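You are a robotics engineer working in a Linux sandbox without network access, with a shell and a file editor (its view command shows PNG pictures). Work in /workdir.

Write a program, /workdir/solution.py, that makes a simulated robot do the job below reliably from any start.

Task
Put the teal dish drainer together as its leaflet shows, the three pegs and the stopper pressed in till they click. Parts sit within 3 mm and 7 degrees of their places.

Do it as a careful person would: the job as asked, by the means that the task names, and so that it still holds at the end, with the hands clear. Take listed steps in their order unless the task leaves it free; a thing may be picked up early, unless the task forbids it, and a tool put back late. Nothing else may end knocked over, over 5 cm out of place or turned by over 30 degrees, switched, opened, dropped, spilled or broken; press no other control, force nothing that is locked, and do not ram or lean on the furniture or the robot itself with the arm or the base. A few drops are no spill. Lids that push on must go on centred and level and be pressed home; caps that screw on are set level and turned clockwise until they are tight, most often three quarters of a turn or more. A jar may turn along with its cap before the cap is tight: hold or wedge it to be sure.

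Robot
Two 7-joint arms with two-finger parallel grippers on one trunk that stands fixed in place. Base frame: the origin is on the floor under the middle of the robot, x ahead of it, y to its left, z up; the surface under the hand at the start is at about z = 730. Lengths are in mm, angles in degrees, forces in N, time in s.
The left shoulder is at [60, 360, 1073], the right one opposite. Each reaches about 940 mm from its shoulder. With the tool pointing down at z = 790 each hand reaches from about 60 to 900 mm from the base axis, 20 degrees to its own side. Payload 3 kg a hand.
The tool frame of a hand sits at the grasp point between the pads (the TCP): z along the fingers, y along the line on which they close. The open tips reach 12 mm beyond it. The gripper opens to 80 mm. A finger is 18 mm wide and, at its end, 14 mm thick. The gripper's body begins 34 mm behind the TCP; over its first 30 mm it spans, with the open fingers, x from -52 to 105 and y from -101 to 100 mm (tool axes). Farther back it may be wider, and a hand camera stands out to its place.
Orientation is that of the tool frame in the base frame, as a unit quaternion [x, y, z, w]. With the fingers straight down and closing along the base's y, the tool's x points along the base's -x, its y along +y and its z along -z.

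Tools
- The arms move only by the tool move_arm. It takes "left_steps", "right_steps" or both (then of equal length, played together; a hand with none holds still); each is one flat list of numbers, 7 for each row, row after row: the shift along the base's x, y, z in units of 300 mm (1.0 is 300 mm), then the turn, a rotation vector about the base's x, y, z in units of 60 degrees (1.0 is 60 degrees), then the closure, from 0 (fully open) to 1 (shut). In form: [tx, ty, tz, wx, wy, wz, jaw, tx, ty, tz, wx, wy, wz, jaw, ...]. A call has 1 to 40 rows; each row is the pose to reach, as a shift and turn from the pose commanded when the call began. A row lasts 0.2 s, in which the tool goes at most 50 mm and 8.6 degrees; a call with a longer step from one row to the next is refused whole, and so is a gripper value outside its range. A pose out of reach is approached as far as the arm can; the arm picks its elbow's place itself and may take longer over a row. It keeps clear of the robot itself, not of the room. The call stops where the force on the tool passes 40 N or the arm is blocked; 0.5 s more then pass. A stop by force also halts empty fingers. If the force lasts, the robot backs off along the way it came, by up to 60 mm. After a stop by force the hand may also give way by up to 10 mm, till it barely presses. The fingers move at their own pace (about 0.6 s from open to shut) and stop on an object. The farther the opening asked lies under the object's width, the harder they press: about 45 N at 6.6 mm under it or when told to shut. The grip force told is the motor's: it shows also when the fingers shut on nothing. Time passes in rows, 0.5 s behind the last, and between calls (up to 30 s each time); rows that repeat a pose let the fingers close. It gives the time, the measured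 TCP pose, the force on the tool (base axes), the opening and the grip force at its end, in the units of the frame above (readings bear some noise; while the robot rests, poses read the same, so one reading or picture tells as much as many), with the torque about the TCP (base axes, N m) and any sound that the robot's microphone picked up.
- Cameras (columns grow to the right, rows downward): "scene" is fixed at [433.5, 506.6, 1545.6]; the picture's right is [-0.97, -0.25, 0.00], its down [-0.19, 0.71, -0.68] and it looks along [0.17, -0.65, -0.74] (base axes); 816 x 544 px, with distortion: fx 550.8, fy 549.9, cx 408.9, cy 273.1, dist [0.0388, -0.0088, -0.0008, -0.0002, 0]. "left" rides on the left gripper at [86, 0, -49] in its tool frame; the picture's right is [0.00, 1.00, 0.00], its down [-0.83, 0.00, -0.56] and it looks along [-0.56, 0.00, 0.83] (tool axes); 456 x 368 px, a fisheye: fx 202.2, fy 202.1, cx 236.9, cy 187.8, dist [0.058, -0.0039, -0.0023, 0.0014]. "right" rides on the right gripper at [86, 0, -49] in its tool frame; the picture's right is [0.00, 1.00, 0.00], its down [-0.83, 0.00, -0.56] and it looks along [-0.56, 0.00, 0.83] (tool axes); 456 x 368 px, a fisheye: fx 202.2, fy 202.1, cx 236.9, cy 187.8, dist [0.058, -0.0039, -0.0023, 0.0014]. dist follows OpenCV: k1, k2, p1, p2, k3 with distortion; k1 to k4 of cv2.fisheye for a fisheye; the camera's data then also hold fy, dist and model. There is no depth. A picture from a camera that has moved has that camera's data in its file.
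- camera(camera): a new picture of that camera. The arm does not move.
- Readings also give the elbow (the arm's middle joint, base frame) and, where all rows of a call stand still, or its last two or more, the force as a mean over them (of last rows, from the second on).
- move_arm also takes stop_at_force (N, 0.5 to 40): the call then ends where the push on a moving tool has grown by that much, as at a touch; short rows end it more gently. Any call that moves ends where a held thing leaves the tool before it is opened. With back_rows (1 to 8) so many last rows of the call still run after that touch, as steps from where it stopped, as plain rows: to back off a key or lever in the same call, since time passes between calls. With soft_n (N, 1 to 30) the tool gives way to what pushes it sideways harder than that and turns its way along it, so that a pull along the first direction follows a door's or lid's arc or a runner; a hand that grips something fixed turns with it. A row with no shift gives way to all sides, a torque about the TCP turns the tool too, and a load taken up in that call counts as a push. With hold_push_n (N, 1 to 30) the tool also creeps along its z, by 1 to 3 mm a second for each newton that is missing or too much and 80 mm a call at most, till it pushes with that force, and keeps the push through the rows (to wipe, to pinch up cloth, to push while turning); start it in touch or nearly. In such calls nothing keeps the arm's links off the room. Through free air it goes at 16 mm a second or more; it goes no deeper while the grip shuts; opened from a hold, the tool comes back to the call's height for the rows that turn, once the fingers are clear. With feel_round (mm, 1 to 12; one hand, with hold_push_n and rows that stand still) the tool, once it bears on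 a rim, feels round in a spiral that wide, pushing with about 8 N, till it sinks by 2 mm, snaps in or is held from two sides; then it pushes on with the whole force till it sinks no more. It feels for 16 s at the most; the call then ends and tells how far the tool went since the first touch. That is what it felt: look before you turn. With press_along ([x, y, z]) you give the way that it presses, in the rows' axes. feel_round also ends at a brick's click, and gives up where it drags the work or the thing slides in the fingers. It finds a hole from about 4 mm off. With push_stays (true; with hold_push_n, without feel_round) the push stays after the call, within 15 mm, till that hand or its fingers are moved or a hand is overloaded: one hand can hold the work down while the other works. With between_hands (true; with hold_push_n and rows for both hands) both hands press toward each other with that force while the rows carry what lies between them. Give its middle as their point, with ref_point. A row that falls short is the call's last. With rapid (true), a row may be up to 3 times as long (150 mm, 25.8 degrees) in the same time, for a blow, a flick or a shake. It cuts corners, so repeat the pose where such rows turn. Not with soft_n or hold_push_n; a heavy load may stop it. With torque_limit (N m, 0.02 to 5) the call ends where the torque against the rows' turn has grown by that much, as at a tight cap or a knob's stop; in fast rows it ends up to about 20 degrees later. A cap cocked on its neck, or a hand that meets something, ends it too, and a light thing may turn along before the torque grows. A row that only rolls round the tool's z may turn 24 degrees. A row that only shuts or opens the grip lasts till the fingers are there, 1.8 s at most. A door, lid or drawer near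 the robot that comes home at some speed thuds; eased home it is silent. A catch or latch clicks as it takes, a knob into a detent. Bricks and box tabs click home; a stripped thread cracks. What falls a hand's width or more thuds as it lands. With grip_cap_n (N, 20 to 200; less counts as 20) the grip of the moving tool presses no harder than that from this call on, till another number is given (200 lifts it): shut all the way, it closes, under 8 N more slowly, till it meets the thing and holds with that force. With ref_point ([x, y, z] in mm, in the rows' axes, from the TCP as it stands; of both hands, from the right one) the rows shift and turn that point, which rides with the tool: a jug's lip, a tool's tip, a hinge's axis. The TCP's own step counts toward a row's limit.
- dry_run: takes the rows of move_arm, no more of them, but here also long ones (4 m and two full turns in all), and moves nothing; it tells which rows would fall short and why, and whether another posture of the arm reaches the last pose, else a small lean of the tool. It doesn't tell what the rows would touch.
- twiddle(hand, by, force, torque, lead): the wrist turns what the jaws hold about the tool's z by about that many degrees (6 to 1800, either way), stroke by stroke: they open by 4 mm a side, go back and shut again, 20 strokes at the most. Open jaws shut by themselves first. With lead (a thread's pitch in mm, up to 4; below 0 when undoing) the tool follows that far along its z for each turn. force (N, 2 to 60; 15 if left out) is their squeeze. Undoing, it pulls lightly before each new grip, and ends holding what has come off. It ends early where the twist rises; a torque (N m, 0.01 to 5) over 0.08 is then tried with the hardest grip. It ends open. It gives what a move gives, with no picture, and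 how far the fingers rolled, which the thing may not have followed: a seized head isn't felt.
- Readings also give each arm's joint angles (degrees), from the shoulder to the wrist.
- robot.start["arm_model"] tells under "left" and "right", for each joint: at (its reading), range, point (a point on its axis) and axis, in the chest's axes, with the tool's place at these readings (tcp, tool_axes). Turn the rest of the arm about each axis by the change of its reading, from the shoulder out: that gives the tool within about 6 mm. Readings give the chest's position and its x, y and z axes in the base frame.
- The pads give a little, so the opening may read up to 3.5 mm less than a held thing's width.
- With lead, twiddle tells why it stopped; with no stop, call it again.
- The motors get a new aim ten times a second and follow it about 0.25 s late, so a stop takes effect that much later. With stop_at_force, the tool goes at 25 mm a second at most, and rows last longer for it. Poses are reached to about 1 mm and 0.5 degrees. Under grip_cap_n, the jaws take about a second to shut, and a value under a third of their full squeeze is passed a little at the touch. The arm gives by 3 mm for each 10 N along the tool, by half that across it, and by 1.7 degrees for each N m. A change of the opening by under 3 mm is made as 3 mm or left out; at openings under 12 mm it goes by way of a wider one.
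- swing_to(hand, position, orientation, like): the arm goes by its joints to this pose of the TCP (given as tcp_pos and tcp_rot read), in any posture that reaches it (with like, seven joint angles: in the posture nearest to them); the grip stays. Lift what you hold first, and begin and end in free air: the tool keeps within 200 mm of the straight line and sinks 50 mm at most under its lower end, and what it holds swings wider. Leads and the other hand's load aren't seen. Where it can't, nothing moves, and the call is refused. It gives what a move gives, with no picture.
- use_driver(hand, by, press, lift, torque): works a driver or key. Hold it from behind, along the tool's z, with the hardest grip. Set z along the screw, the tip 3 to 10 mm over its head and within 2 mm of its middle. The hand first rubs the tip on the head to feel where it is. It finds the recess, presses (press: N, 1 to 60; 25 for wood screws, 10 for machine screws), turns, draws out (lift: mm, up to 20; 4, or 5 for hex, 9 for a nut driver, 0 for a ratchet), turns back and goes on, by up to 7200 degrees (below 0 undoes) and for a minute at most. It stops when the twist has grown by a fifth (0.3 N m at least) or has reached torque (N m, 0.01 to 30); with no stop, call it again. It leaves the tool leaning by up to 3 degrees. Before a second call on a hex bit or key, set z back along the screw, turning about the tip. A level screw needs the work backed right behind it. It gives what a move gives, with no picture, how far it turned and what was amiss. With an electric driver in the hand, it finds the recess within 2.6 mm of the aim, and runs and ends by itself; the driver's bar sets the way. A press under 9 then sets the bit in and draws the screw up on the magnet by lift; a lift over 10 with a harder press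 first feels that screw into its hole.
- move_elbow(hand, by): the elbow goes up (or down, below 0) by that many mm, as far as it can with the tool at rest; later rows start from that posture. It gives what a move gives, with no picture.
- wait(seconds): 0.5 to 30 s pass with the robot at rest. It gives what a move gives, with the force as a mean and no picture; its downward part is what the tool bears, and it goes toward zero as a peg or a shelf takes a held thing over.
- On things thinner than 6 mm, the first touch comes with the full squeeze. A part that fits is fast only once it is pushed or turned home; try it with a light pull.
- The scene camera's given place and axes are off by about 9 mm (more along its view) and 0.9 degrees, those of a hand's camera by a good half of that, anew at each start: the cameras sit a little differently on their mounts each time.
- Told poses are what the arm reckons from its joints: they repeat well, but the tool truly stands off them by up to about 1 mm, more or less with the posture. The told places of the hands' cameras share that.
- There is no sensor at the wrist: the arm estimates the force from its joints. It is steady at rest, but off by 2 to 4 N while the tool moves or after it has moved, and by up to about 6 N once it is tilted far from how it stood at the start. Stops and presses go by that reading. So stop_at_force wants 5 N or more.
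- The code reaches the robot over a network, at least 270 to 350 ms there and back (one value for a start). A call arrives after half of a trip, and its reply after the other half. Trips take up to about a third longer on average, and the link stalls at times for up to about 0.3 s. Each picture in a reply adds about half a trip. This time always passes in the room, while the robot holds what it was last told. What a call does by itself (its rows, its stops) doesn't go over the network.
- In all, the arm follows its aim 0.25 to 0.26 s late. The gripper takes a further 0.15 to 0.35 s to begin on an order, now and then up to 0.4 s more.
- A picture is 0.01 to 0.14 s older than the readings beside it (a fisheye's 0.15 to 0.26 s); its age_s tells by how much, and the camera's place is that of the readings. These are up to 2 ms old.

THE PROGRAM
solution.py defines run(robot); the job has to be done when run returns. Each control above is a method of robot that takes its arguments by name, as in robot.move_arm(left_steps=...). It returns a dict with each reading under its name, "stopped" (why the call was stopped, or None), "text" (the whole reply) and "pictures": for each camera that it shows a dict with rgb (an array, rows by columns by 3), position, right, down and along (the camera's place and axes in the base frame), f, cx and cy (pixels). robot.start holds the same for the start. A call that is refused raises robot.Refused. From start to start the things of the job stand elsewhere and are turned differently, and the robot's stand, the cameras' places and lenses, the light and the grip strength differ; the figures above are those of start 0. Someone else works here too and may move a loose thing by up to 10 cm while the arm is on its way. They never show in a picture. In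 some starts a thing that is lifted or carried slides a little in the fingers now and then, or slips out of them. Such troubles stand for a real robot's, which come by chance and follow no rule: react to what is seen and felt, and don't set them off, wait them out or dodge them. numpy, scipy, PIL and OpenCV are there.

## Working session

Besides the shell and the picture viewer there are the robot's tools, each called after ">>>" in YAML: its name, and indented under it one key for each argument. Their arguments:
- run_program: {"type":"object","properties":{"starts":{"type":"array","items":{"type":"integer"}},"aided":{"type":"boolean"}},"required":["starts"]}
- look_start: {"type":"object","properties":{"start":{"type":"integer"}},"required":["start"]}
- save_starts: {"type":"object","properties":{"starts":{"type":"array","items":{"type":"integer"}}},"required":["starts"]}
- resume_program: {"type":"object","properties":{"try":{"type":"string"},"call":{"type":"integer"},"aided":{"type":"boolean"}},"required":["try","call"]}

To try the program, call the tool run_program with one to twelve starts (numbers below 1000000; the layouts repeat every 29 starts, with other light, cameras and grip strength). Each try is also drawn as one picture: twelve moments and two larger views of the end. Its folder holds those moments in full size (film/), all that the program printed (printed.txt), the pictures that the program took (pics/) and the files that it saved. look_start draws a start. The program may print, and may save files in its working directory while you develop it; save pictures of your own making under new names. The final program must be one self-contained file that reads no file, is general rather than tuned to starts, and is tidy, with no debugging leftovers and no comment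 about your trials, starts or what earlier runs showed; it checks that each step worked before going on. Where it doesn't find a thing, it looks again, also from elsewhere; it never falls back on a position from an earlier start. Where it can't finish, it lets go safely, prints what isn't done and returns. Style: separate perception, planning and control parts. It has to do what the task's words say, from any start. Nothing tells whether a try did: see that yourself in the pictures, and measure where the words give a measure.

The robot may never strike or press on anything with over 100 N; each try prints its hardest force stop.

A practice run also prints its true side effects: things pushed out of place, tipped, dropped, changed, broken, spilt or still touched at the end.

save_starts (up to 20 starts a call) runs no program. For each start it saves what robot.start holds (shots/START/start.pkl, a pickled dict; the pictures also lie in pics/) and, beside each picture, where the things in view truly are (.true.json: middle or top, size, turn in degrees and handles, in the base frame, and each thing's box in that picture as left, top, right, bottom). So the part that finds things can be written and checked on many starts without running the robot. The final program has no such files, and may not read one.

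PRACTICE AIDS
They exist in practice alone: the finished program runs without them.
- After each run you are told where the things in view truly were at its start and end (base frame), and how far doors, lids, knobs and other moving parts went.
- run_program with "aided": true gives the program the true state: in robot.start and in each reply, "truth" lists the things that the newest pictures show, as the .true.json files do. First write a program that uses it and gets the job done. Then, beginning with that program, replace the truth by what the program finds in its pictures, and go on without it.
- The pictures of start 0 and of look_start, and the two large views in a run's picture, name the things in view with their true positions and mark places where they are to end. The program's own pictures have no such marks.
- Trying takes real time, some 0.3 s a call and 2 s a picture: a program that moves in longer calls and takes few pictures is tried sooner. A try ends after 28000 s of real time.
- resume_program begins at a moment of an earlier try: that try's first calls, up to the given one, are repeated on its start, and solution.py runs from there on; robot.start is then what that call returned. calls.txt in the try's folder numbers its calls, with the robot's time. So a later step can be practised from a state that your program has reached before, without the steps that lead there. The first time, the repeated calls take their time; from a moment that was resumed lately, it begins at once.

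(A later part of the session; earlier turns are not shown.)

```bash
cd /workdir; cat src/e_plan.py
```

```text
# ======================================================================================================
# Planning: reach, clearance, routes, grasps and viewpoints
# ======================================================================================================

SIDES = {"left": 1, "right": -1}
SHOULDERS = {side: np.array([60.0, 360.0 * sign, 1073.0]) for side, sign in SIDES.items()}
UPPER_ARM, FOREARM, WRIST_OFFSET, TOOL_LENGTH = 326.0, 393.0, 88.0, 207.0
LONGEST_REACH = 712.0
ROLL_RANGE, ROLL_MIDDLE = 150.0, -45.0      # of the left hand's yaw against the arm's bearing
LEAST_BEND = 4.0                            # of the tool against the forearm, toward the trunk
DOWN = turn("y", 180)
CAMERA = frame((86, 0, -49), np.array([[0, 1, 0], [-0.8277, 0, -0.5612], [-0.5612, 0, 0.8277]]).T)
MARGINS = (1, 2, 4, 8, 13)
SAG = 22.0                                  # room under a carried part, in case it slides in the fingers
SKYLINE = TABLE + 116                       # hands travel above every loose thing, wherever it may be by then
ARM_GAP = 25.0
DRAG_OPENING = 56.0
EASY, AWKWARD = 5.0, 8.5                    # costs of a transfer
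BOWL = np.vstack([-UP, ring(0.4, -0.92, count=6), ring(0.75, -0.66, count=12), ring(0.97, -0.25, count=14)])
MEETING = np.array([520.0, 0.0, 1000.0])    # where one hand passes a part to the other
APPROACH = 70.0
FINGERTIP = 12.0


def other(side):
    return "left" if side == "right" else "right"


def tool_pose(position, yaw=0.0, lean=0.0):
    """The hand pointing down with its camera behind it; a lean swings the fingers forward."""
    return level(*position, yaw) @ turn("y", -lean) @ DOWN


def rest_pose(side):
    return tool_pose((450, 430 * SIDES[side], 1050))


def wrist_of(side, pose):
    """The wrist's centre, in the posture that brings it nearest to the shoulder."""
    axis = pose[:3, 2]
    flange = pose[:3, 3] - TOOL_LENGTH * axis
    inward = SHOULDERS[side] - flange
    return flange + WRIST_OFFSET * unit(inward - (inward @ axis) * axis)


def elbow_of(side, wrist):
    """The elbow, in the posture that has it on top."""
    length, line = np.linalg.norm(wrist - SHOULDERS[side]), unit(wrist - SHOULDERS[side])
    along = min(UPPER_ARM, (length ** 2 + UPPER_ARM ** 2 - FOREARM ** 2) / (2 * length))
    return SHOULDERS[side] + along * line + np.sqrt(UPPER_ARM ** 2 - along ** 2) * unit(UP - line[2] * line)


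def heading(side, pose):
    """The hand's yaw, counted so that the last joint has no stop between two reachable headings."""
    x, y = (pose[:3, 3] - SHOULDERS[side])[:2]
    middle = np.degrees(np.arctan2(y, x)) + ROLL_MIDDLE * SIDES[side]
    upright = (pose @ DOWN)[:3, :3]
    yaw = np.degrees(np.arctan2(upright[1, 0] - upright[0, 1], upright[0, 0] + upright[1, 1]))
    return middle + wrap(yaw - middle), abs(wrap(yaw - middle))


def strain(side, pose):
    """How near the arm is to its limits: 0 at ease, 1 for each limit that it is at, infinite beyond one."""
    wrist = wrist_of(side, pose)
    stretch = np.linalg.norm(wrist - SHOULDERS[side])
    if not 240 < stretch < LONGEST_REACH or (twist := heading(side, pose)[1]) > ROLL_RANGE:
        return np.inf
    forearm, outward = wrist - elbow_of(side, wrist), unit((wrist - SHOULDERS[side]) * [1, 1, 0])
    bend = np.degrees(np.arctan2(forearm @ outward, -forearm[2]) - np.arctan2(pose[:3, 2] @ outward, -pose[2, 2]))
    spare = np.array([(LONGEST_REACH - stretch) / 40, (ROLL_RANGE - twist) / 30, (bend - LEAST_BEND) / 12])
    return np.maximum(0, 1 - spare).sum() if spare.min() >= 0 else np.inf


def forearm_spheres(side, pose):
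    """Centres and radii of spheres that enclose the wrist, the lobe on its inner side, and the forearm."""
    wrist = wrist_of(side, pose)
    elbow = elbow_of(side, wrist)
    lobe = wrist + 80 * SIDES[side] * unit(np.cross(pose[:3, 2], wrist - SHOULDERS[side]))
    centres = np.vstack([lobe, lobe + 90 * unit(elbow - wrist), np.linspace(wrist, elbow, 5)])
    return centres, np.array([60, 50, 65, 65, 70, 75, 75])


def arm_spheres(side, pose):
    """Centres and radii of spheres that enclose the hand and the forearm."""
    hand = np.array([(0, -30, -15, 38), (0, 30, -15, 38), (95, 0, -65, 32), (-35, 0, -63, 28), (0, -50, -137, 58),
                     (0, 50, -137, 58), (0, 0, -TOOL_LENGTH, 75)] + [(0, y, -73, 48) for y in (-70, -25, 25, 70)])
    centres, radii = forearm_spheres(side, pose)
    return np.vstack([carry(pose, hand[:, :3]), centres]), np.append(hand[:, 3], radii)


def arm_gap(spheres, others):
    distances = np.linalg.norm(spheres[0][:, None] - others[0], axis=2)
    return (distances - spheres[1][:, None] - others[1]).min()


@cache
def hand_points(opening):
    """Points on the fingers, and on the rest of the hand."""
    fingers, rest = hand_solids(opening)
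    return np.vstack([Solid(corners).skin(2.5) for corners in fingers]), palm_points()


@cache
def palm_points():
    return np.vstack([Solid(corners).skin(7.0) for corners in hand_solids(0)[1]])


class Relief:
    """The height of everything on the table, in cells of a millimetre."""
    ORIGIN, SIZE = np.array([250, -750]), np.array([950, 1400])

    def __init__(self, world, without=()):
        heights = np.zeros(self.SIZE, np.float32)
        clutter = np.kron(ndimage.maximum_filter(world.clutter, 5), np.ones((int(CELL), int(CELL))))
        x, y = (np.array([AREA_X[0], AREA_Y[0]]) - self.ORIGIN).astype(int)
        heights[x:x + clutter.shape[0], y:y + clutter.shape[1]] = clutter
        heights += TABLE
        for shape, pose in world.bodies(without):
            for solid in (solid.at(pose) for solid in shape.solids):
                low, high = self.cells(solid.corners.min(0)), self.cells(solid.corners.max(0))
                cells = grid(np.arange(low[0], high[0] + 1), np.arange(low[1], high[1] + 1))
                under, top = solid.span(cells + self.ORIGIN)
                np.maximum.at(heights, tuple(cells[top >= under].T), top[top >= under].astype(np.float32))
        self.grown = {}
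        for smaller, margin in itertools.pairwise((0,) + MARGINS):
            disc = cv2.getStructuringElement(cv2.MORPH_ELLIPSE, (2 * (margin - smaller) + 1,) * 2)
            heights = self.grown[margin] = cv2.dilate(heights, disc)

    def cells(self, points):
        return np.clip(np.round(points[..., :2] - self.ORIGIN).astype(int), 0, self.SIZE - 1)

    def room(self, points, headroom):
        """The widest of the margins that the points keep to all sides; 0 if they keep none."""
        cells, lowest = tuple(self.cells(points).T), points[:, 2] - headroom
        return next((margin for margin in MARGINS[::-1] if (lowest > self.grown[margin][cells]).all()), 0)

    def spares_forearm(self, side, pose):
        centres, radii = forearm_spheres(side, pose)
        return self.room((centres[:, None] + radii[:, None, None] * BOWL).reshape(-1, 3), 8) == MARGINS[-1]

    def crowding(self, pose, opening):
        """A cost for how tightly the hand fits at a pose, and on the way straight down to it."""
        fingers, rest = hand_points(round(opening))
        finger_room = self.room(carry(pose, fingers), 1.0)
        palm_room = finger_room and self.room(carry(pose, rest), 4.0)
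        return 3 / finger_room + 12 / palm_room if palm_room >= 4 else np.inf


def glide(side, start, goal, stride=45.0):
    """The poses on a straight move, a row apart, turning the way that the last joint allows."""
    yaws = heading(side, start)[0], heading(side, goal)[0]
    first, last = (turn("z", -yaw) @ pose for yaw, pose in zip(yaws, (start, goal)))
    swing = rotation_between(first, last)
    count = int(max(gap(start, goal) / stride, (abs(yaws[1] - yaws[0]) + np.linalg.norm(swing)) / 7.5)) + 1
    poses = []
    for share in np.arange(1, count + 1) / count:
        pose = turn("z", np.interp(share, (0, 1), yaws)) @ turn(swing, share * np.linalg.norm(swing)) @ first
        poses.append(frame(start[:3, 3] + share * (goal - start)[:3, 3], pose[:3, :3]))
    return poses


def route(side, start, goal, relief, opening, other_arm, load=None):
    """Corners of a way that goes straight up from the start, across clear of everything, and straight down
    to the goal; None if there is none. `load` holds the points of a carried part, in the tool frame."""
    hand = np.vstack(hand_points(round(opening)))[::3]
    everything = hand if load is None else np.vstack([hand, load])

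    def free(corners):
        if any(carry(pose, everything)[:, 2].min() < SKYLINE for pose in corners):
            return False
        if not all(np.isfinite(strain(side, pose)) for pose in corners[1:]):
            return False
        for pose in [corners[0]] + [p for pair in itertools.pairwise(corners) for p in glide(side, *pair, 15)]:
            if relief.room(carry(pose, hand), 15) < 8 or arm_gap(arm_spheres(side, pose), other_arm) < ARM_GAP:
                return False
            if load is not None and relief.room(carry(pose, load), SAG) < 8:
                return False
            stretch = np.linalg.norm(wrist_of(side, pose) - SHOULDERS[side])
            if stretch > LONGEST_REACH + 3 or not relief.spares_forearm(side, pose):
                return False
        return True

    def drawn_in(pose, by):
        return frame(by * unit((SHOULDERS[side] - pose[:3, 3]) * [1, 1, 0])) @ pose

    ends = start[2, 3], goal[2, 3]
    for detour in (0, 80, 160):
        for z in np.arange(min(ends), max(*ends, 1010) + 20, 15):
            first, last = at_height(start, max(z, ends[0])), at_height(goal, max(z, ends[1]))
            corners = [first, drawn_in(first, detour), drawn_in(last, detour), last] if detour else [first, last]
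            if free(corners):
                return corners + [goal]
    return None


@dataclass
class Transfer:
    """One way to take a part and to put it into a seat."""
    cost: float
    side: str
    part: Thing
    grip: np.ndarray        # the tool's pose in the part's frame
    opening: float
    goal: np.ndarray        # the part's place in its new host: the seat, or the seat turned round


@dataclass
class Rescue:
    """One way to pick up a fallen part, and to pass it to the other hand for a transfer."""
    side: str
    grip: np.ndarray
    opening: float
    width: float
    meeting: np.ndarray     # the part's pose while it is passed
    transfer: Transfer


@dataclass
class Drag:
    """One way to slide a rail over the table, under the fingertips."""
    cost: float
    side: str
    part: Thing
    touch: np.ndarray       # the tool's pose in the part's frame
    opening: float
    goal: np.ndarray


def grips(kind, leans):
    """The ways to hold a kind of part, each with a cost."""
    handling = kind.handling
    for spin, lean in grid(np.arange(0, 360, kind.period or 15), leans):
        for (rank, height), offset in itertools.product(enumerate(handling.heights), handling.offsets):
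            dip = FINGERTIP * (np.cos(np.radians(lean)) - 1) + 9 * abs(np.sin(np.radians(lean)))
            yield 0.5 * rank + abs(lean) / 12 + abs(offset) / 25, tool_pose((offset, 0, height + dip), spin, lean)


class Judge:
    """Rates poses of the hands over one relief, and remembers its ratings."""

    def __init__(self, relief):
        self.relief, self.known = relief, {}

    def cost(self, side, pose, opening):
        key = side, opening, (pose.round(2) + 0.0).tobytes()
            cost = strain(side, pose)
            if np.isfinite(cost):
                cost += strain(side, raised(pose, 70)) + self.relief.crowding(pose, opening)
            if np.isfinite(cost) and not self.relief.spares_forearm(side, pose):
                cost = np.inf
            self.known[key] = cost

    def takings(self, kind, pose, leans):
        """The feasible ways to take a part that stands at a pose: cost, side, grip and opening."""
        for (cost, grip), side in itertools.product(grips(kind, leans), SIDES):
            tool = pose @ grip
            if np.isinf(strain(side, tool)):
                continue
            crowding, opening = min((self.cost(side, tool, opening) + 0.6 * rank, opening)
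                                    for rank, opening in enumerate(kind.handling.openings))
            if np.isfinite(crowding):
                yield cost + crowding + max(0, -tool[1, 3] * SIDES[side]) / 100, side, grip, opening

    def setting(self, side, kind, grip, seat, yaw_before):
        """The best turn about its z axis for a held part to go into a seat: the cost, and that turn."""
        ways = []
        for spin in np.arange(0, 360, 180 if kind.period else 15):
            tool = seat @ turn("z", spin) @ grip
            cost = self.cost(side, tool, kind.handling.width + 1)
            ways.append((cost + abs(heading(side, tool)[0] - yaw_before) / 150 if np.isfinite(cost) else cost, spin))
        return min(ways)


def transfers(world, parts, host, seat):
    """The ways to bring one of the parts into a seat: easy upright ones first, then the others by their cost."""
    judge, found = Judge(Relief(world)), []
    for leans, limit in (((0,), EASY), ((-10, 10, -20, 20, -30, 30), np.inf)):
        for part in parts:
            for cost, side, grip, opening in judge.takings(part.kind, part.pose, leans):
                more, spin = judge.setting(side, part.kind, grip, host.pose @ seat, heading(side, part.pose @ grip)[0])
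                found.append(Transfer(cost + more, side, part, grip, opening, seat @ turn("z", spin)))
        found.sort(key=lambda transfer: transfer.cost)
        while found and found[0].cost < limit:
            yield found.pop(0)


def pinchings(judge, part):
    """The feasible ways to pinch a fallen part from above: cost, side, grip, opening and width."""
    for (point, axis, width), way, side in itertools.product(part.kind.handling.pinches, (-1, 1), SIDES):
        closing = way * np.array(axis, float)
        down = unit(-part.pose[2, :3] + (part.pose[2, :3] @ closing) * closing)
        upright = frame(point, np.column_stack([np.cross(closing, down), closing, down]))
        for lean, gape in itertools.product((0, -15, 15), (22, 12)):
            for back in np.arange(0, 11.6, 0.5):
                grip = upright @ turn("y", lean) @ shift(z=-back)
                cost = judge.cost(side, part.pose @ grip, min(80, width + gape))
                if np.isfinite(cost):
                    yield cost + abs(lean) / 10 + back / 4 + 8 / gape, side, grip, min(80, width + gape), width
                    break


def hands_clear(grip, opening, other_grip, other_opening):
    """Whether two hands can come to their grips on one part, and leave them."""
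    hand, points = hand_shape(round(opening)), np.vstack(hand_points(round(other_opening)))
    return not any(hand.touches(carry(shift(z=back) @ inverse(grip) @ other_grip @ shift(z=-other_back), points), 3)
                   for back, other_back in ((0, 0), (0, 15), (0, 35), (15, 0), (35, 0)))


def meetings(side, grip, other_grip):
    """The part's poses at which one hand can pass it to the other, each from its own side: cost and pose."""
    inward = unit(grip[:3, 2] - other_grip[:3, 2])
    middle = -grip[:3, 2] - other_grip[:3, 2] + 0.2 * grip[:3, 0]
    top = unit(middle - (middle @ inward) * inward)
    across = -SIDES[side] * inward
    axes = np.array([np.cross(across, top), across, top])
    for yaw, roll in itertools.product((0, -30, 30), (0, -30, 30)):
        pose = frame(MEETING) @ turn("z", yaw) @ turn("y", roll) @ frame(axes=axes)
        tools = {side: pose @ grip, other(side): pose @ other_grip}
        cost = sum(strain(hand, tool) + heading(hand, tool)[1] / 100 for hand, tool in tools.items())
        if np.isfinite(cost) and arm_gap(*(forearm_spheres(*pair) for pair in tools.items())) > ARM_GAP:
            yield cost + (abs(yaw) + abs(roll)) / 100, pose


def rescues(world, part, host, seat):
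    """The ways to bring a fallen part into a seat, by way of both hands."""
    kind, judge, cleared = part.kind, Judge(Relief(world)), Judge(Relief(world, [part]))
    for _, side, grip, opening, width in sorted(pinchings(judge, part), key=lambda way: way[0]):
        found = []
        for (cost, second), wide in itertools.product(grips(kind, (0,)), kind.handling.openings):
            more, spin = cleared.setting(other(side), kind, second, host.pose @ seat, 0)
            if np.isfinite(more) and hands_clear(grip, width + 10, second, wide):
                transfer = Transfer(cost + more - wide / 10, other(side), part, second, wide, seat @ turn("z", spin))
                found += [(transfer.cost + strained, Rescue(side, grip, opening, width, meeting, transfer))
                          for strained, meeting in meetings(side, grip, second)]
        yield from (rescue for _, rescue in sorted(found, key=lambda pair: pair[0])[:3])


def thumbs(world, part):
    """The ways to set the shut fingertips on top of a part, the best first: side and the tool's pose in its frame."""
    judge, ways = Judge(Relief(world, [part])), []
    for side, spin in itertools.product(SIDES, range(0, 360, 15)):
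        touch = tool_pose((0, 0, part.kind.height + FINGERTIP), spin)
        tool = part.pose @ touch
        cost = judge.cost(side, tool, 0) + heading(side, tool)[1] / 200 + gap(tool, rest_pose(side)) / 300
        ways.append((cost, side, touch))
    return [(side, touch) for cost, side, touch in sorted(ways, key=lambda way: way[0]) if np.isfinite(cost)]


def free_spots(world, side, kind, grip):
    """Poses on the table where a held part can be set down with room all round, those near the base first."""
    judge, base = Judge(Relief(world)), world.all(BASE)[0].pose
    places = grid(np.arange(400, 780, 25), SIDES[side] * np.arange(-100, 420, 25))
    for (x, y), yaw in itertools.product(sorted(places, key=lambda at: np.hypot(*at - base[:2, 3])), (0, 90, 180, 270)):
        pose = level(x, y, TABLE, yaw)
        if judge.relief.room(carry(pose, kind.shape.skin + UP), 0) == MARGINS[-1]:
            if judge.cost(side, pose @ grip, kind.handling.openings[0]) < 1.3:
                yield pose


def slide(start, goal, stride):
    """The level poses on a straight slide from one to another."""
    yaw = wrap(yaw_of(goal) - yaw_of(start))
    count = int((gap(start, goal) + 1.5 * abs(yaw)) / stride) + 1
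    return [frame(share * (goal - start)[:3, 3]) @ start @ turn("z", share * yaw)
            for share in np.arange(1, count + 1) / count]


def touches(pose, turning):
    """The ways to set the fingertips on a rail that lies at a pose: cost, side, the tool's pose in the
    rail's frame, and opening. Open fingers in line with the rail can turn it; shut ones reach farther."""
    ways = [(abs(lean) / 25 + abs(offset) / 25, side, offset, spin, lean, DRAG_OPENING)
            for side, offset, spin, lean in itertools.product(SIDES, (0, -30, 30), (-90, 90), range(-35, 36, 7))]
    for side, offset, askew in itertools.product(() if turning else SIDES, (0, -35, 35, -65, 65), (0, -25, 25)):
        x, y = carry(inverse(pose), SHOULDERS[side])[:2]
        spin = np.degrees(np.arctan2(-y, offset - x)) + askew
        for lean in (14, 26, -14, -26, -35, -43):
            cost = 1 + abs(lean) / 25 + abs(offset) / 40 + abs(askew) / 50
            ways.append((cost, side, offset, spin + 180 * (lean < 0), lean, 0))
    for cost, side, offset, spin, lean, opening in sorted(ways):
        tip = shift(-9 * np.sign(lean), 0, -FINGERTIP)
        yield cost, side, tool_pose((offset, 0, RAIL_HEIGHT), spin, lean) @ tip, opening


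class Dragging:
    """Plans how to slide a rail to where a hand can take it easily."""
    STEP, TURN, FARTHEST = 20.0, 15.0, 7.0
    MOVES = [(x, y, 0) for x in (-1, 0, 1) for y in (-1, 0, 1) if x or y] + [(0, 0, -1), (0, 0, 1)]

    def __init__(self, world, rail):
        self.rail, self.judge = rail, Judge(Relief(world, [rail]))
        self.foot = RAIL.shape.skin[RAIL.shape.skin[:, 2] < 0.1] + 3 * UP

    def pose(self, node):
        return shift(self.STEP * node[0], self.STEP * node[1]) @ self.rail.pose @ turn("z", self.TURN * node[2])

    def room(self, pose):
        on_table = 380 < pose[0, 3] < 950 and abs(pose[1, 3]) < 420
        return self.judge.relief.room(carry(pose, self.foot), 0) if on_table else 0

    def stretch(self, start, goal):
        """The ways to make one straight slide."""
        way = slide(start, goal, 14)
        if min(map(self.room, way)) >= min(4, max(1, self.room(start))):
            for cost, side, touch, opening in touches(start, abs(wrap(yaw_of(goal) - yaw_of(start))) > 1):
                costs = (self.judge.cost(side, pose @ touch, opening) for pose in [start] + way[::-1])
                if all(map(np.isfinite, costs)):
                    cost += self.judge.cost(side, start @ touch, opening)
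                    yield Drag(cost, side, self.rail, touch, opening, goal)

    def search(self):
        """The cheapest way over a lattice of poses: its cost, and its poses after the first."""
        best, frontier, done = (np.inf, []), [(0, [(0, 0, 0)])], set()
        while frontier and frontier[0][0] < min(self.FARTHEST, best[0] - 3):
            cost, nodes = heapq.heappop(frontier)
            pose = self.pose(nodes[-1])
            if nodes[-1] in done or len(nodes) > 1 and not any(self.stretch(self.pose(nodes[-2]), pose)):
                continue
            done.add(nodes[-1])
            ease = min((way[0] for way in self.judge.takings(RAIL, pose, (0,))), default=np.inf)
            if len(nodes) > 1 and cost + 2 * ease < best[0] and self.room(pose) >= 8:
                best = cost + 2 * ease, [self.pose(node) for node in nodes[1:]]
            for move in self.MOVES:
                price = 0.3 * np.hypot(*move[:2]) + 0.6 * abs(move[2]) + 1 / max(self.room(pose), 1)
                heapq.heappush(frontier, (cost + price, nodes + [tuple(np.add(nodes[-1], move))]))
        return best


def drags(world, rails):
    """The ways to make the first stretch of the easiest slide of one of the rails, the best first."""
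    planners = [Dragging(world, rail) for rail in rails]
    (_, poses), planner = min(((planner.search(), planner) for planner in planners), key=lambda pair: pair[0][0])
    for goal in poses[::-1]:
        ways = sorted(planner.stretch(planner.rail.pose, goal), key=lambda drag: drag.cost)
        if ways:
            return ways
    return []


def aimed(target, yaw, lean, distance, below_axis=0.0):
    """The tool's pose at which its camera has the target that far off, some degrees under its axis."""
    camera = tool_pose((0, 0, 0), yaw, lean) @ CAMERA
    sight = (camera @ turn("x", -below_axis))[:3, 2]
    return tool_pose(np.asarray(target) - distance * sight - camera[:3, 3], yaw, lean)


def viewpoints(side, kind, pose, holder, world, relief):
    """Poses from which a hand's camera sees a part from the side while the other hand, at the pose
    `holder`, holds it. The best come first."""
    middle = carry(pose, (0, 0, 0.4 * kind.height))
    blockers = [(hand_shape(round(kind.handling.width)), holder)] + world.bodies()
    other_arm, found = arm_spheres(other(side), holder), []
    tilts = (8, -12), (25, -2)
    for yaw, (lean, below_axis), distance in itertools.product(range(0, 360, 15), tilts, (270, 320, 380)):
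        tool = aimed(middle, yaw, lean, distance, below_axis)
        cost = strain(side, tool)
        if np.isinf(cost) or arm_gap(arm_spheres(side, tool), other_arm) < ARM_GAP + 10:
            continue
        if relief.room(carry(tool, np.vstack(hand_points(80))), 20) == MARGINS[-1]:
            eye = (tool @ CAMERA)[:3, 3]
            points = carry(pose, kind.shape.shown(carry(inverse(pose), eye))[:, :3])
            seen = 1 - hidden(eye, points, blockers, 1).mean()
            sideways = min(0.85, abs(unit((eye - middle)[:2]) @ holder[:2, 1]))
            found.append((cost + distance / 100 - 4 * seen - 3 * sideways, tool))
    return [tool for _, tool in sorted(found, key=lambda pair: pair[0])]
```

```bash
cd /workdir; cat src/f_rig.py
```

```text
# ======================================================================================================
# Control: the arms, grippers and cameras
# ======================================================================================================

REST_JOINTS = (-5, -26, -5, 148, 0, 58, -8)


class Trouble(Exception):
    """Something is not as it was expected to be."""


class Rig:
    """The robot, commanded in poses. Each move starts from the pose that the arm tells, so that what it
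    fell short by before is made good."""

    def __init__(self, robot):
        self.robot, self.readings = robot, robot.start
        self.openings = {side: self.width(side) for side in SIDES}
        self.clicked = False
        self.forget_mounts()

    def forget_mounts(self):
        self.mounts = {side: Estimate(np.eye(4), 6, 0.6) for side in SIDES}

    def pose(self, side):
        axes = Rotation.from_quat(self.readings[f"{side}_tcp_rot"]).as_matrix()
        return frame(self.readings[f"{side}_tcp_pos"], axes)

    def width(self, side):
        return self.readings[f"{side}_grip_width"]

    def spheres(self, side):
        return arm_spheres(side, self.pose(side))

    def listen(self, reply):
        """Keeps track of whether a catch has snapped shut, and has not popped open again."""
        heard = str(reply.get("heard"))
        self.clicked = (self.clicked or "snap" in heard) and "pop" not in heard

    def look(self, side):
        reply = self.robot.camera(camera=side)
        self.listen(reply)
        picture = reply["pictures"][side]
        hands = [(hand_shape(round(self.width(hand)), hand == side), self.pose(hand)) for hand in SIDES]
        return View(picture, self.mounts[side], hands)

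    def rows(self, side, poses):
        here, jaw = self.pose(side), np.clip(1 - self.openings[side] / 80, 0, 1)
        rows, turned = [], np.zeros(3)
        for pose in poses:
            short = rotation_between(here, pose)
            turned = min(short, short - 360 * unit(short), key=lambda way: np.linalg.norm(way - turned))
            rows += [*(pose - here)[:3, 3] / 300, *turned / 60, jaw]
        return {f"{side}_steps": [float(value) for value in rows]}

    def play(self, side, poses, **options):
        """Runs through the poses, one a row. Tells why the arm was stopped, if it was."""
        for start in range(0, len(poses), 22):
            self.readings = self.robot.move_arm(**self.rows(side, poses[start:start + 22]), **options)
            self.listen(self.readings)
            if "left the tool" in str(self.readings["stopped"]):
                raise Trouble(f"a part slipped out of the {side} hand")
            if self.readings["stopped"]:
                return self.readings["stopped"]
        return None

    def path(self, side, corners, stride):
        """The rows along straight moves from corner to corner, with a pause at each."""
        poses = []
        for start, goal in itertools.pairwise([self.pose(side)] + list(corners)):
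            if gap(start, goal) > 0.01 or not poses:
                poses += glide(side, start, goal, stride) + [goal]
        return poses

    def move(self, side, corners, stride=42.0):
        """Moves through free air."""
        stopped = self.play(side, self.path(side, corners, stride))
        for _ in range(2):
            if not stopped and 2 < gap(self.pose(side), corners[-1]) < 25:
                stopped = self.play(side, self.path(side, corners[-1:], stride))
        if stopped or gap(self.pose(side), corners[-1]) > 6:
            raise Trouble(f"the {side} arm did not get through: {stopped or 'it fell short'}")

    def feel(self, side, goal, stride=5.0, force=7.0):
        """Moves slowly toward a pose. Tells whether the tool met something before it."""
        start = self.pose(side)
        lined_up = at_height(goal, start[2, 3]) if gap(at_height(goal, start[2, 3]), start) < 3 else start
        return bool(self.play(side, glide(side, lined_up, goal, stride) + [goal], stop_at_force=force))

    def press(self, side, force, poses=None, **options):
        """Pushes straight down with a force, where the tool is or along some poses."""
        return self.play(side, poses or [self.pose(side)] * 8, hold_push_n=force, press_along=[0, 0, -1], **options)

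    def jaws(self, side, opening):
        """Opens to a width, or shuts with full force at 0."""
        if opening != self.openings[side]:
            self.openings[side] = opening
            self.play(side, [self.pose(side)] * 5)

    def straighten(self, side):
        """Brings the elbow of a resting arm back on top; it wanders as the arm works."""
        if np.abs(np.subtract(self.readings[f"{side}_joint angles"], REST_JOINTS)).max() > 30:
            pose = rest_pose(side)
            self.readings = self.robot.swing_to(hand=side, position=pose[:3, 3].tolist(), like=list(REST_JOINTS),
                                                orientation=Rotation.from_matrix(pose[:3, :3]).as_quat().tolist())

    def reaches(self, side, poses):
        """Asks the robot whether the arm could go through the poses."""
        picked = [poses[k] for k in np.unique(np.linspace(0, len(poses) - 1, 40).round().astype(int))]
        try:
            return "every row is in reach" in self.robot.dry_run(**self.rows(side, picked))["text"]
        except self.robot.Refused:
            return False
```

```bash
cd /workdir; cat src/g_job.py
```

```text
# ======================================================================================================
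# Control: the job
# ======================================================================================================

OVERVIEW = ((520, 180, 970), (600, 400, 970), (770, 330, 960), (780, 70, 950))
AROUND_BASE = ((65, 10, 220), (0, 25, 260), (0, -20, 200), (-75, 10, 220), (-150, 0, 220))    # yaw, lean, distance
LOWEST_LOOK, SWING_HEIGHT = 880.0, 940.0
HOVER = 12.0
ROUNDS = 10

# Where a part is tried, one after the other, if it does not go in: along and across the fingers, and its yaw.
PROBES = ((0, 0, 0), (0, 0, 0), (1.1, 0, 0), (-1.1, 0, 0), (0, 0.9, 0), (0, -0.9, 0),
          (1.5, 1.2, 0), (-1.5, -1.2, 0), (-1.5, 1.2, 0), (1.5, -1.2, 0))
SLOT_PROBES = ((0, 0, 0), (0, 0, 0), (0, 0.5, 0), (0, -0.5, 0), (0, 0, 0.8), (0, 0, -0.8), (0, 1, 0), (0, -1, 0),
               (0, 0.5, -1), (0, -0.5, 1), (0, -0.5, -1), (0, 0.5, 1), (0, 1.5, 0), (0, -1.5, 0))


@dataclass
class Load:
    """A part in a hand."""
    side: str
    part: Thing
    grip: np.ndarray            # the tool's pose in the part's frame, as last measured
    width: float = None
    anchor: np.ndarray = None   # the grip as it was taken, or as it was found after a slide


class Assembly:
    """Builds the drainer."""

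    def __init__(self, robot):
        self.rig, self.world, self.load = Rig(robot), World(), None

    # ---- Looking round

    def tour(self, stations):
        """Takes a picture at each of the poses that `stations` gives for a side, with one hand after the other."""
        views = []
        for side in SIDES:
            self.rig.jaws(side, 80)
            for pose in stations(side):
                if np.isfinite(strain(side, pose)):
                    self.rig.move(side, [pose])
                    views.append(self.rig.look(side))
            self.rig.move(side, [rest_pose(side)])
            self.rig.straighten(side)
        return views

    def survey(self, round_number):
        """Looks at the whole table, from other places in each round, and finds out anew where everything is."""
        for side in SIDES:
            self.rest(side)
        aside = (0, -1, 1)[round_number % 3]
        views = self.tour(lambda side: [tool_pose((x - 30 * abs(aside), y * SIDES[side], z), 25 * aside)
                                        for x, y, z in OVERVIEW])
        guess = Chart(views).guesses(BASE.shape, BASE.cues, (0, 180), 1)[0]

        def around_base(side):
            poses = [aimed(guess[:3, 3], yaw * SIDES[side] + 15 * aside, lean, distance)
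                     for yaw, lean, distance in AROUND_BASE]
            return [at_height(pose, max(pose[2, 3], LOWEST_LOOK)) for pose in poses]

        views += self.tour(around_base)
        if not self.world.things:
            pose, borne = calibrate(views, guess)
            DEBUG.append(("calibrate", np.round(borne, 2), pose))
            if min(borne, default=0) < BASE.sure:
                self.rig.forget_mounts()
                raise Trouble("the pictures of the base do not agree")
            self.world.stock(pose)
        self.world.update(views)

    # ---- Moving about

    def way(self, side, start, goal, opening, load=None, relief=None):
        points = carry(inverse(load.grip), load.part.kind.shape.skin) if load else None
        relief = relief or Relief(self.world, [load.part] if load else ())
        return route(side, start, goal, relief, opening, self.rig.spheres(other(side)), points)

    def feasible(self, side, corners):
        return bool(corners) and self.rig.reaches(side, self.rig.path(side, corners, 42))

    def travel(self, side, goal):
        """Takes a hand up and across to straight above a pose, clear of everything."""
        load = self.load if self.load and self.load.side == side else None
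        corners = self.way(side, self.rig.pose(side), goal, self.rig.width(side), load)
        if corners is None:
            raise Trouble(f"the {side} hand has no free way")
        self.rig.move(side, corners[:-1], 30 if load else 42)

    def rest(self, side):
        """Takes a hand out of the way. An arm that gets stuck in its posture is swung there by its joints."""
        rig, here = self.rig, self.rig.pose(side)
        if gap(here, rest_pose(side)) > 5:
            high = at_height(here, max(here[2, 3], SWING_HEIGHT))
            corners = self.world.things and self.way(side, high, rest_pose(side), rig.width(side))
            stopped = rig.play(side, rig.path(side, corners or [high, rest_pose(side)], 42))
            if stopped or rig.pose(side)[2, 3] < SWING_HEIGHT - 20:
                raise Trouble(f"the {side} arm did not get out of the way: {stopped or 'it fell short'}")
        rig.straighten(side)

    def approach(self, side, goal, part, short=0):
        """Moves slowly to a pose. Only its last `short` mm may be barred."""
        if gap(self.rig.pose(side), goal) > 1 and self.rig.feel(side, goal) and gap(self.rig.pose(side), goal) > short:
            raise Trouble(f"the {side} hand met something on its way to the {part.kind.name}")

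    def come_over(self, side, part, tool, opening):
        """Brings a hand over a part, looks whether it and its neighbours are still there, and comes to just
        above the pose `tool` in its frame."""
        rig = self.rig
        rig.openings[side] = opening
        self.travel(side, at_height(part.pose @ tool, part.top + 50))
        self.approach(side, at_height(part.pose @ tool, part.top + 50), part)
        view = rig.look(side)
        if moved := self.world.moved(view) if self.world.track(part.root, [view]) else part:
            raise Trouble(f"the {moved.kind.name} is not where it was")
        self.approach(side, at_height(part.pose @ tool, part.top + 22), part)

    # ---- Taking

    def holds(self, load):
        return abs(self.rig.width(load.side) - load.width + 0.8) < 1.9

    def grasp(self, side, part, pose, width):
        """Shuts the fingers on a part that is at a pose, and gives it as a load. They centre it between them."""
        rig, opening = self.rig, self.rig.openings[side]
        grip = inverse(pose) @ rig.pose(side)
        rig.jaws(side, 0)
        load = Load(side, part, grip, width, grip)
        if not self.holds(load):
            rig.jaws(side, opening)
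            raise Trouble(f"the fingers did not close on the {part.kind.name}")
        return load

    def take(self, side, part, grip, opening, width, to_floor=False):
        """Picks a part up. The fingertips may be sent down to what it lies on."""
        rig = self.rig
        self.come_over(side, part, grip, opening)
        self.approach(side, raised(part.pose @ grip, -2.5 * to_floor), part, 5 * to_floor)
        across = (inverse(part.pose @ grip) @ rig.pose(side))[1, 3] * rig.pose(side)[:3, 1]
        self.load = self.grasp(side, part, frame(across) @ part.pose, width)
        part.lose()
        rig.move(side, [raised(rig.pose(side), 26)], 7)

    def rescue(self, plan):
        """Picks a fallen part up and passes it to the other hand, which takes it by its top."""
        rig, transfer = self.rig, plan.transfer
        giver, taker, part = plan.side, transfer.side, transfer.part
        self.take(giver, part, plan.grip, plan.opening, plan.width, to_floor=True)
        self.travel(giver, plan.meeting @ plan.grip)
        rig.move(giver, [plan.meeting @ plan.grip])
        rig.openings[taker] = transfer.opening
        before = transfer.grip @ shift(z=-APPROACH)
        self.travel(taker, plan.meeting @ before)
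        rig.move(taker, [plan.meeting @ before])
        views = [rig.look(side) for side in SIDES]
        pose, borne = tumble(views, part.kind, rig.pose(giver) @ inverse(self.load.grip), within=4, degrees=8)
        DEBUG.append(("NOTE meet", round(borne, 2), inverse(plan.meeting) @ pose))
        if borne < SURE or not self.holds(self.load):
            raise Trouble(f"the {part.kind.name} is not to be seen in the {giver} hand")
        rig.move(taker, [pose @ before], 15)
        self.approach(taker, pose @ transfer.grip, part)
        self.load = self.grasp(taker, part, rig.pose(taker) @ inverse(transfer.grip), part.kind.handling.width)
        rig.jaws(giver, min(80, plan.width + 10))
        rig.move(giver, [rig.pose(giver) @ shift(z=-2 * APPROACH)], 15)
        self.rest(giver)

    def drag(self, plan):
        """Slides a rail over the table under the fingertips."""
        rig, side, rail = self.rig, plan.side, plan.part
        self.come_over(side, rail, plan.touch, plan.opening)
        rig.feel(side, raised(rail.pose @ plan.touch, -5), 2, 5)
        rig.press(side, 8)
        if abs((rig.pose(side) - rail.pose @ plan.touch)[2, 3]) > 3.5:
            raise Trouble("the fingertips did not land on the rail")
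        way = slide(rail.pose, plan.goal, 7) + [plan.goal] * 2
        stopped = rig.press(side, 8, [pose @ plan.touch for pose in way])
        rig.move(side, [raised(rig.pose(side), 50)], 12)
        views, turned = [rig.look(side)], wrap(yaw_of(plan.goal) - yaw_of(rail.pose))
        for lag in () if stopped else (0, 0.5):
            rail.place = plan.goal @ turn("z", -lag * turned)
            if self.world.track(rail, views, 14):
                return
        raise Trouble("the rail did not follow the fingers")

    # ---- Setting down

    def post_observer(self):
        """Brings the free hand to where it sees the held part from the side. Tells whether it did."""
        load, side, relief = self.load, other(self.load.side), Relief(self.world)
        holder = self.rig.pose(load.side)
        self.rig.openings[side] = 80
        for goal in viewpoints(side, load.part.kind, holder @ inverse(load.grip), holder, self.world, relief)[:8]:
            corners = self.way(side, self.rig.pose(side), goal, 80, relief=relief)
            if self.feasible(side, corners):
                self.rig.move(side, corners)
                return True
        return False

    def measure(self, host, observed):
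        """Measures the held part and what it is to go into, in the same pictures."""
        load, world, rig = self.load, self.world, self.rig
        if not self.holds(load):
            raise Trouble(f"the {load.part.kind.name} slipped out of the fingers")
        tool = rig.pose(load.side)
        views = [rig.look(side) for side in (load.side, other(load.side))[:1 + observed]]
        held = [(load.part.kind.shape, tool @ inverse(load.grip))]
        if not world.track(host.root, views, blockers=held):
            raise Trouble(f"the {host.root.kind.name} is not where it was")
        world.register(host, views, held)
        load.grip, slid = world.held_pose(load.part, load.anchor, tool, views)
        if slid:
            load.anchor = load.grip

    def set_in(self, host, goal, entry, clicks=False):
        """Brings the held part to its place `goal` in a host, and feels it in. A part that is to click stops
        a little short of it."""
        load, rig = self.load, self.rig
        side, kind = load.side, load.part.kind
        descent = [(entry + 7, 4, 7), (entry + 2.5, 3, 7), (max(entry - 9, -2), 1.6, 6)]    # height, stride, force
        if entry > 7:
            descent.append((-2, 2 if entry < 25 else 4, 8))

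        def tool_at(height, probe=(0, 0, 0)):
            tool = raised(host.pose @ goal @ turn("z", probe[2]), height) @ load.grip
            across = unit(tool[:3, 1] * [1, 1, 0])
            return frame(probe[0] * np.cross(across, UP) + probe[1] * across) @ tool

        def height_left():
            return rig.pose(side)[2, 3] - tool_at(0)[2, 3]

        self.travel(side, tool_at(entry + HOVER))
        if rig.feel(side, tool_at(entry + HOVER)):
            rig.move(side, [raised(rig.pose(side), HOVER)], 7)
        observed, rig.clicked, barred = self.post_observer(), False, 0
        for probe in SLOT_PROBES if kind is PARTITION else PROBES:
            self.measure(host, observed)
            for height, stride, force in descent:
                if rig.feel(side, tool_at(height, probe), stride, force):
                    break
            DEBUG.append(("touch", (round(height_left(), 1), (rig.pose(side) - tool_at(0, probe))[:2, 3].round(1)), np.eye(4)))
            if height_left() < max(entry - (0.8 if clicks else 2.5), 3):
                rig.press(side, 10)
                DEBUG.append(("touch", ("p", round(height_left(), 1)), np.eye(4)))
                if rig.clicked or height_left() < 3.3:
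                    return
            barred += height_left() > entry + 4
            rig.move(side, [raised(rig.pose(side), max(HOVER, entry + HOVER - height_left()))], 7)
            if barred > 1:
                raise Trouble(f"something is in the way of the {kind.name}")
        raise Trouble(f"the {kind.name} does not go in")

    def let_go(self, host, place):
        load, rig = self.load, self.rig
        rig.press(load.side, 2)
        rig.jaws(load.side, min(80, load.width + load.part.kind.handling.release - load.part.kind.handling.width))
        load.part.host, load.part.place, self.load = host, place, None
        rig.move(load.side, [at_height(rig.pose(load.side), load.part.top + above) for above in (20, 65)], 12)

    def put_away(self):
        """Puts what a hand still holds back into its block, or else on a free spot of the table."""
        load, rig = self.load, self.rig
        if not load or not self.holds(load):
            self.load = None
            return
        self.rest(other(load.side))
        if load.part.home and tilt_of(load.grip @ DOWN) < 45:
            block, place = load.part.home
            try:
                self.set_in(block, place, block.kind.height - place[2, 3])
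                return self.let_go(block, place)
            except Trouble as trouble:
                print(f"The {load.part.kind.name} does not go back: {trouble}.")
                self.rest(other(load.side))
        for pose in itertools.islice(free_spots(self.world, load.side, load.part.kind, load.grip), 20):
            if self.feasible(load.side, self.way(load.side, rig.pose(load.side), pose @ load.grip, load.width, load)):
                self.travel(load.side, pose @ load.grip)
                rig.feel(load.side, raised(pose @ load.grip, -3), 4)
                return self.let_go(None, pose)
        raise Trouble(f"there is no place to put the {load.part.kind.name} down")

    def press_home(self, part):
        """Presses a part that stands in its seat with the shut fingertips, till it clicks."""
        rig = self.rig
        for side, touch in thumbs(self.world, part)[:10]:
            if self.feasible(side, self.way(side, rig.pose(side), part.pose @ touch, 0)):
                break
        else:
            raise Trouble(f"no hand can press the {part.kind.name}")
        self.come_over(side, part, touch, 0)
        rig.feel(side, raised(part.pose @ touch, -3), 1.6, 6)
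        height, rig.clicked = (rig.pose(side) - part.pose @ touch)[2, 3], False
        for force in (12, 22, 30, 30) if -2 < height < 5.5 else ():
            if not rig.clicked:
                rig.press(side, force, soft_n=2)
        DEBUG.append((f"NOTE thumb {height:.1f} {rig.clicked}", "", np.eye(4)))
        rig.move(side, [raised(rig.pose(side), 40)], 8)
        part.clicked = rig.clicked
        if not part.clicked:
            part.lose()
            raise Trouble(f"the {part.kind.name} did not click")

    # ---- The steps

    def choose_transfer(self, parts, host, seat):
        """The best of the transfers that the arm can carry out from where it is."""
        for transfer in itertools.islice(transfers(self.world, parts, host, seat), 25):
            side, part = transfer.side, transfer.part
            taking, setting = part.pose @ transfer.grip, host.pose @ transfer.goal @ transfer.grip
            there = self.way(side, self.rig.pose(side), taking, transfer.opening)
            back = there and self.way(side, taking, setting, part.kind.handling.width, Load(side, part, transfer.grip))
            if back and self.feasible(side, there + back):
                return transfer
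        return None

    def choose_rescue(self, part, host, seat):
        for plan in itertools.islice(rescues(self.world, part, host, seat), 25):
            side, transfer = plan.side, plan.transfer
            there = self.way(side, self.rig.pose(side), part.pose @ plan.grip, plan.opening)
            if there and self.feasible(side, there + [there[-2], plan.meeting @ plan.grip]):
                setting = raised(host.pose @ transfer.goal @ transfer.grip, 100)
                if self.feasible(transfer.side, [plan.meeting @ transfer.grip, setting]):
                    return plan
        return None

    def bring_nearer(self, rails):
        """Slides one of the rails to where it is easier to take. Tells whether it did."""
        for plan in drags(self.world, rails)[:10]:
            there = self.way(plan.side, self.rig.pose(plan.side), plan.part.pose @ plan.touch, plan.opening)
            if there and self.feasible(plan.side, there + [plan.goal @ plan.touch]):
                DEBUG.append(("plan", ("DRAG", plan.side, round(plan.cost, 1), plan.opening, plan.goal[:2, 3].round()), plan.touch))
                self.drag(plan)
                self.rest(plan.side)
                return True
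        return False

    def fetch(self, parts, host, seat):
        """Gets one of the parts into a hand. Gives the place in the host to which that hand can bring it."""
        kind, transfer = parts[0].kind, self.choose_transfer(parts, host, seat)
        for _ in range(6 if kind is RAIL and not parts[0].stray else 0):
            if transfer and transfer.cost < AWKWARD or not self.bring_nearer(parts):
                break
            transfer = self.choose_transfer(parts, host, seat)
        if transfer:
            DEBUG.append(("plan", (kind.name, transfer.side, round(transfer.cost, 1)), transfer.grip))
            self.take(transfer.side, transfer.part, transfer.grip, transfer.opening, kind.handling.width)
            return transfer.goal
        if parts[0].stray and (plan := self.choose_rescue(parts[0], host, seat)):
            DEBUG.append(("plan", ("RESCUE", plan.side, round(plan.transfer.cost, 1)), plan.grip))
            self.rescue(plan)
            return plan.transfer.goal
        raise Trouble(f"no hand can get at the {kind.name}")

    def put_in(self, parts, host, seat):
        """Brings one of the parts into a seat, and looks whether it stays there. Gives that part."""
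        rig, goal = self.rig, self.fetch(parts, host, seat)
        side, part, handling = self.load.side, self.load.part, self.load.part.kind.handling
        self.set_in(host, goal, handling.entry, handling.clicks)
        if handling.clicks and not rig.clicked:
            rig.press(side, 20)
        self.let_go(host, goal)
        views, part.clicked = [rig.look(side)], rig.clicked
        self.rest(other(side))
        self.rest(side)
        if not self.world.track(host.root, views) or not (self.world.confirm(part, views) or part.clicked):
            part.lose()
            raise Trouble(f"the {part.kind.name} does not seem to sit in its place")
        return part

    def build_in(self, kind, host, seat):
        """Does one step. A part that has strayed is dealt with before the others of its kind."""
        parts = [part for part in self.world.all(kind) if part.seat is None and not part.missing]
        if not parts:
            raise Trouble(f"no {kind.name} is to be seen")
        part = next((part for part in parts if sits(kind, inverse(host.pose) @ part.pose, seat)), None)
        if part:
            part.host, part.place = host, level_under(inverse(host.pose) @ part.pose, seat[2, 3])
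        else:
            part = self.put_in([part for part in parts if part.stray] or parts, host, seat)
        if kind.handling.clicks and not part.clicked:
            self.press_home(part)
        part.seat = seat
        for side in SIDES:
            self.rest(side)

    def run(self):
        """Works in rounds: a survey, then the steps that it shows to be open, till they are done or something
        goes wrong. The job is done when a survey shows none."""
        for round_number in range(ROUNDS):
            try:
                self.put_away()
                self.survey(round_number)
                if not self.world.open_steps():
                    print("The drainer is together.")
                    return
                while steps := self.world.open_steps():
                    self.build_in(*steps[0])
            except (Trouble, self.rig.robot.Refused) as trouble:
                print(f"Looking again, as {trouble}.")
        self.give_up()

    def give_up(self):
        try:
            self.put_away()
            for side in SIDES:
                self.rest(side)
        except (Trouble, self.rig.robot.Refused) as trouble:
            print(f"The hands are not clear, as {trouble}.")
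        steps = self.world.open_steps() if self.world.things else STEPS
        print("Not built in:", ", ".join(kind.name for kind, _, _ in steps) or "nothing, but the last check is open")


def run(robot):
    Assembly(robot).run()
```

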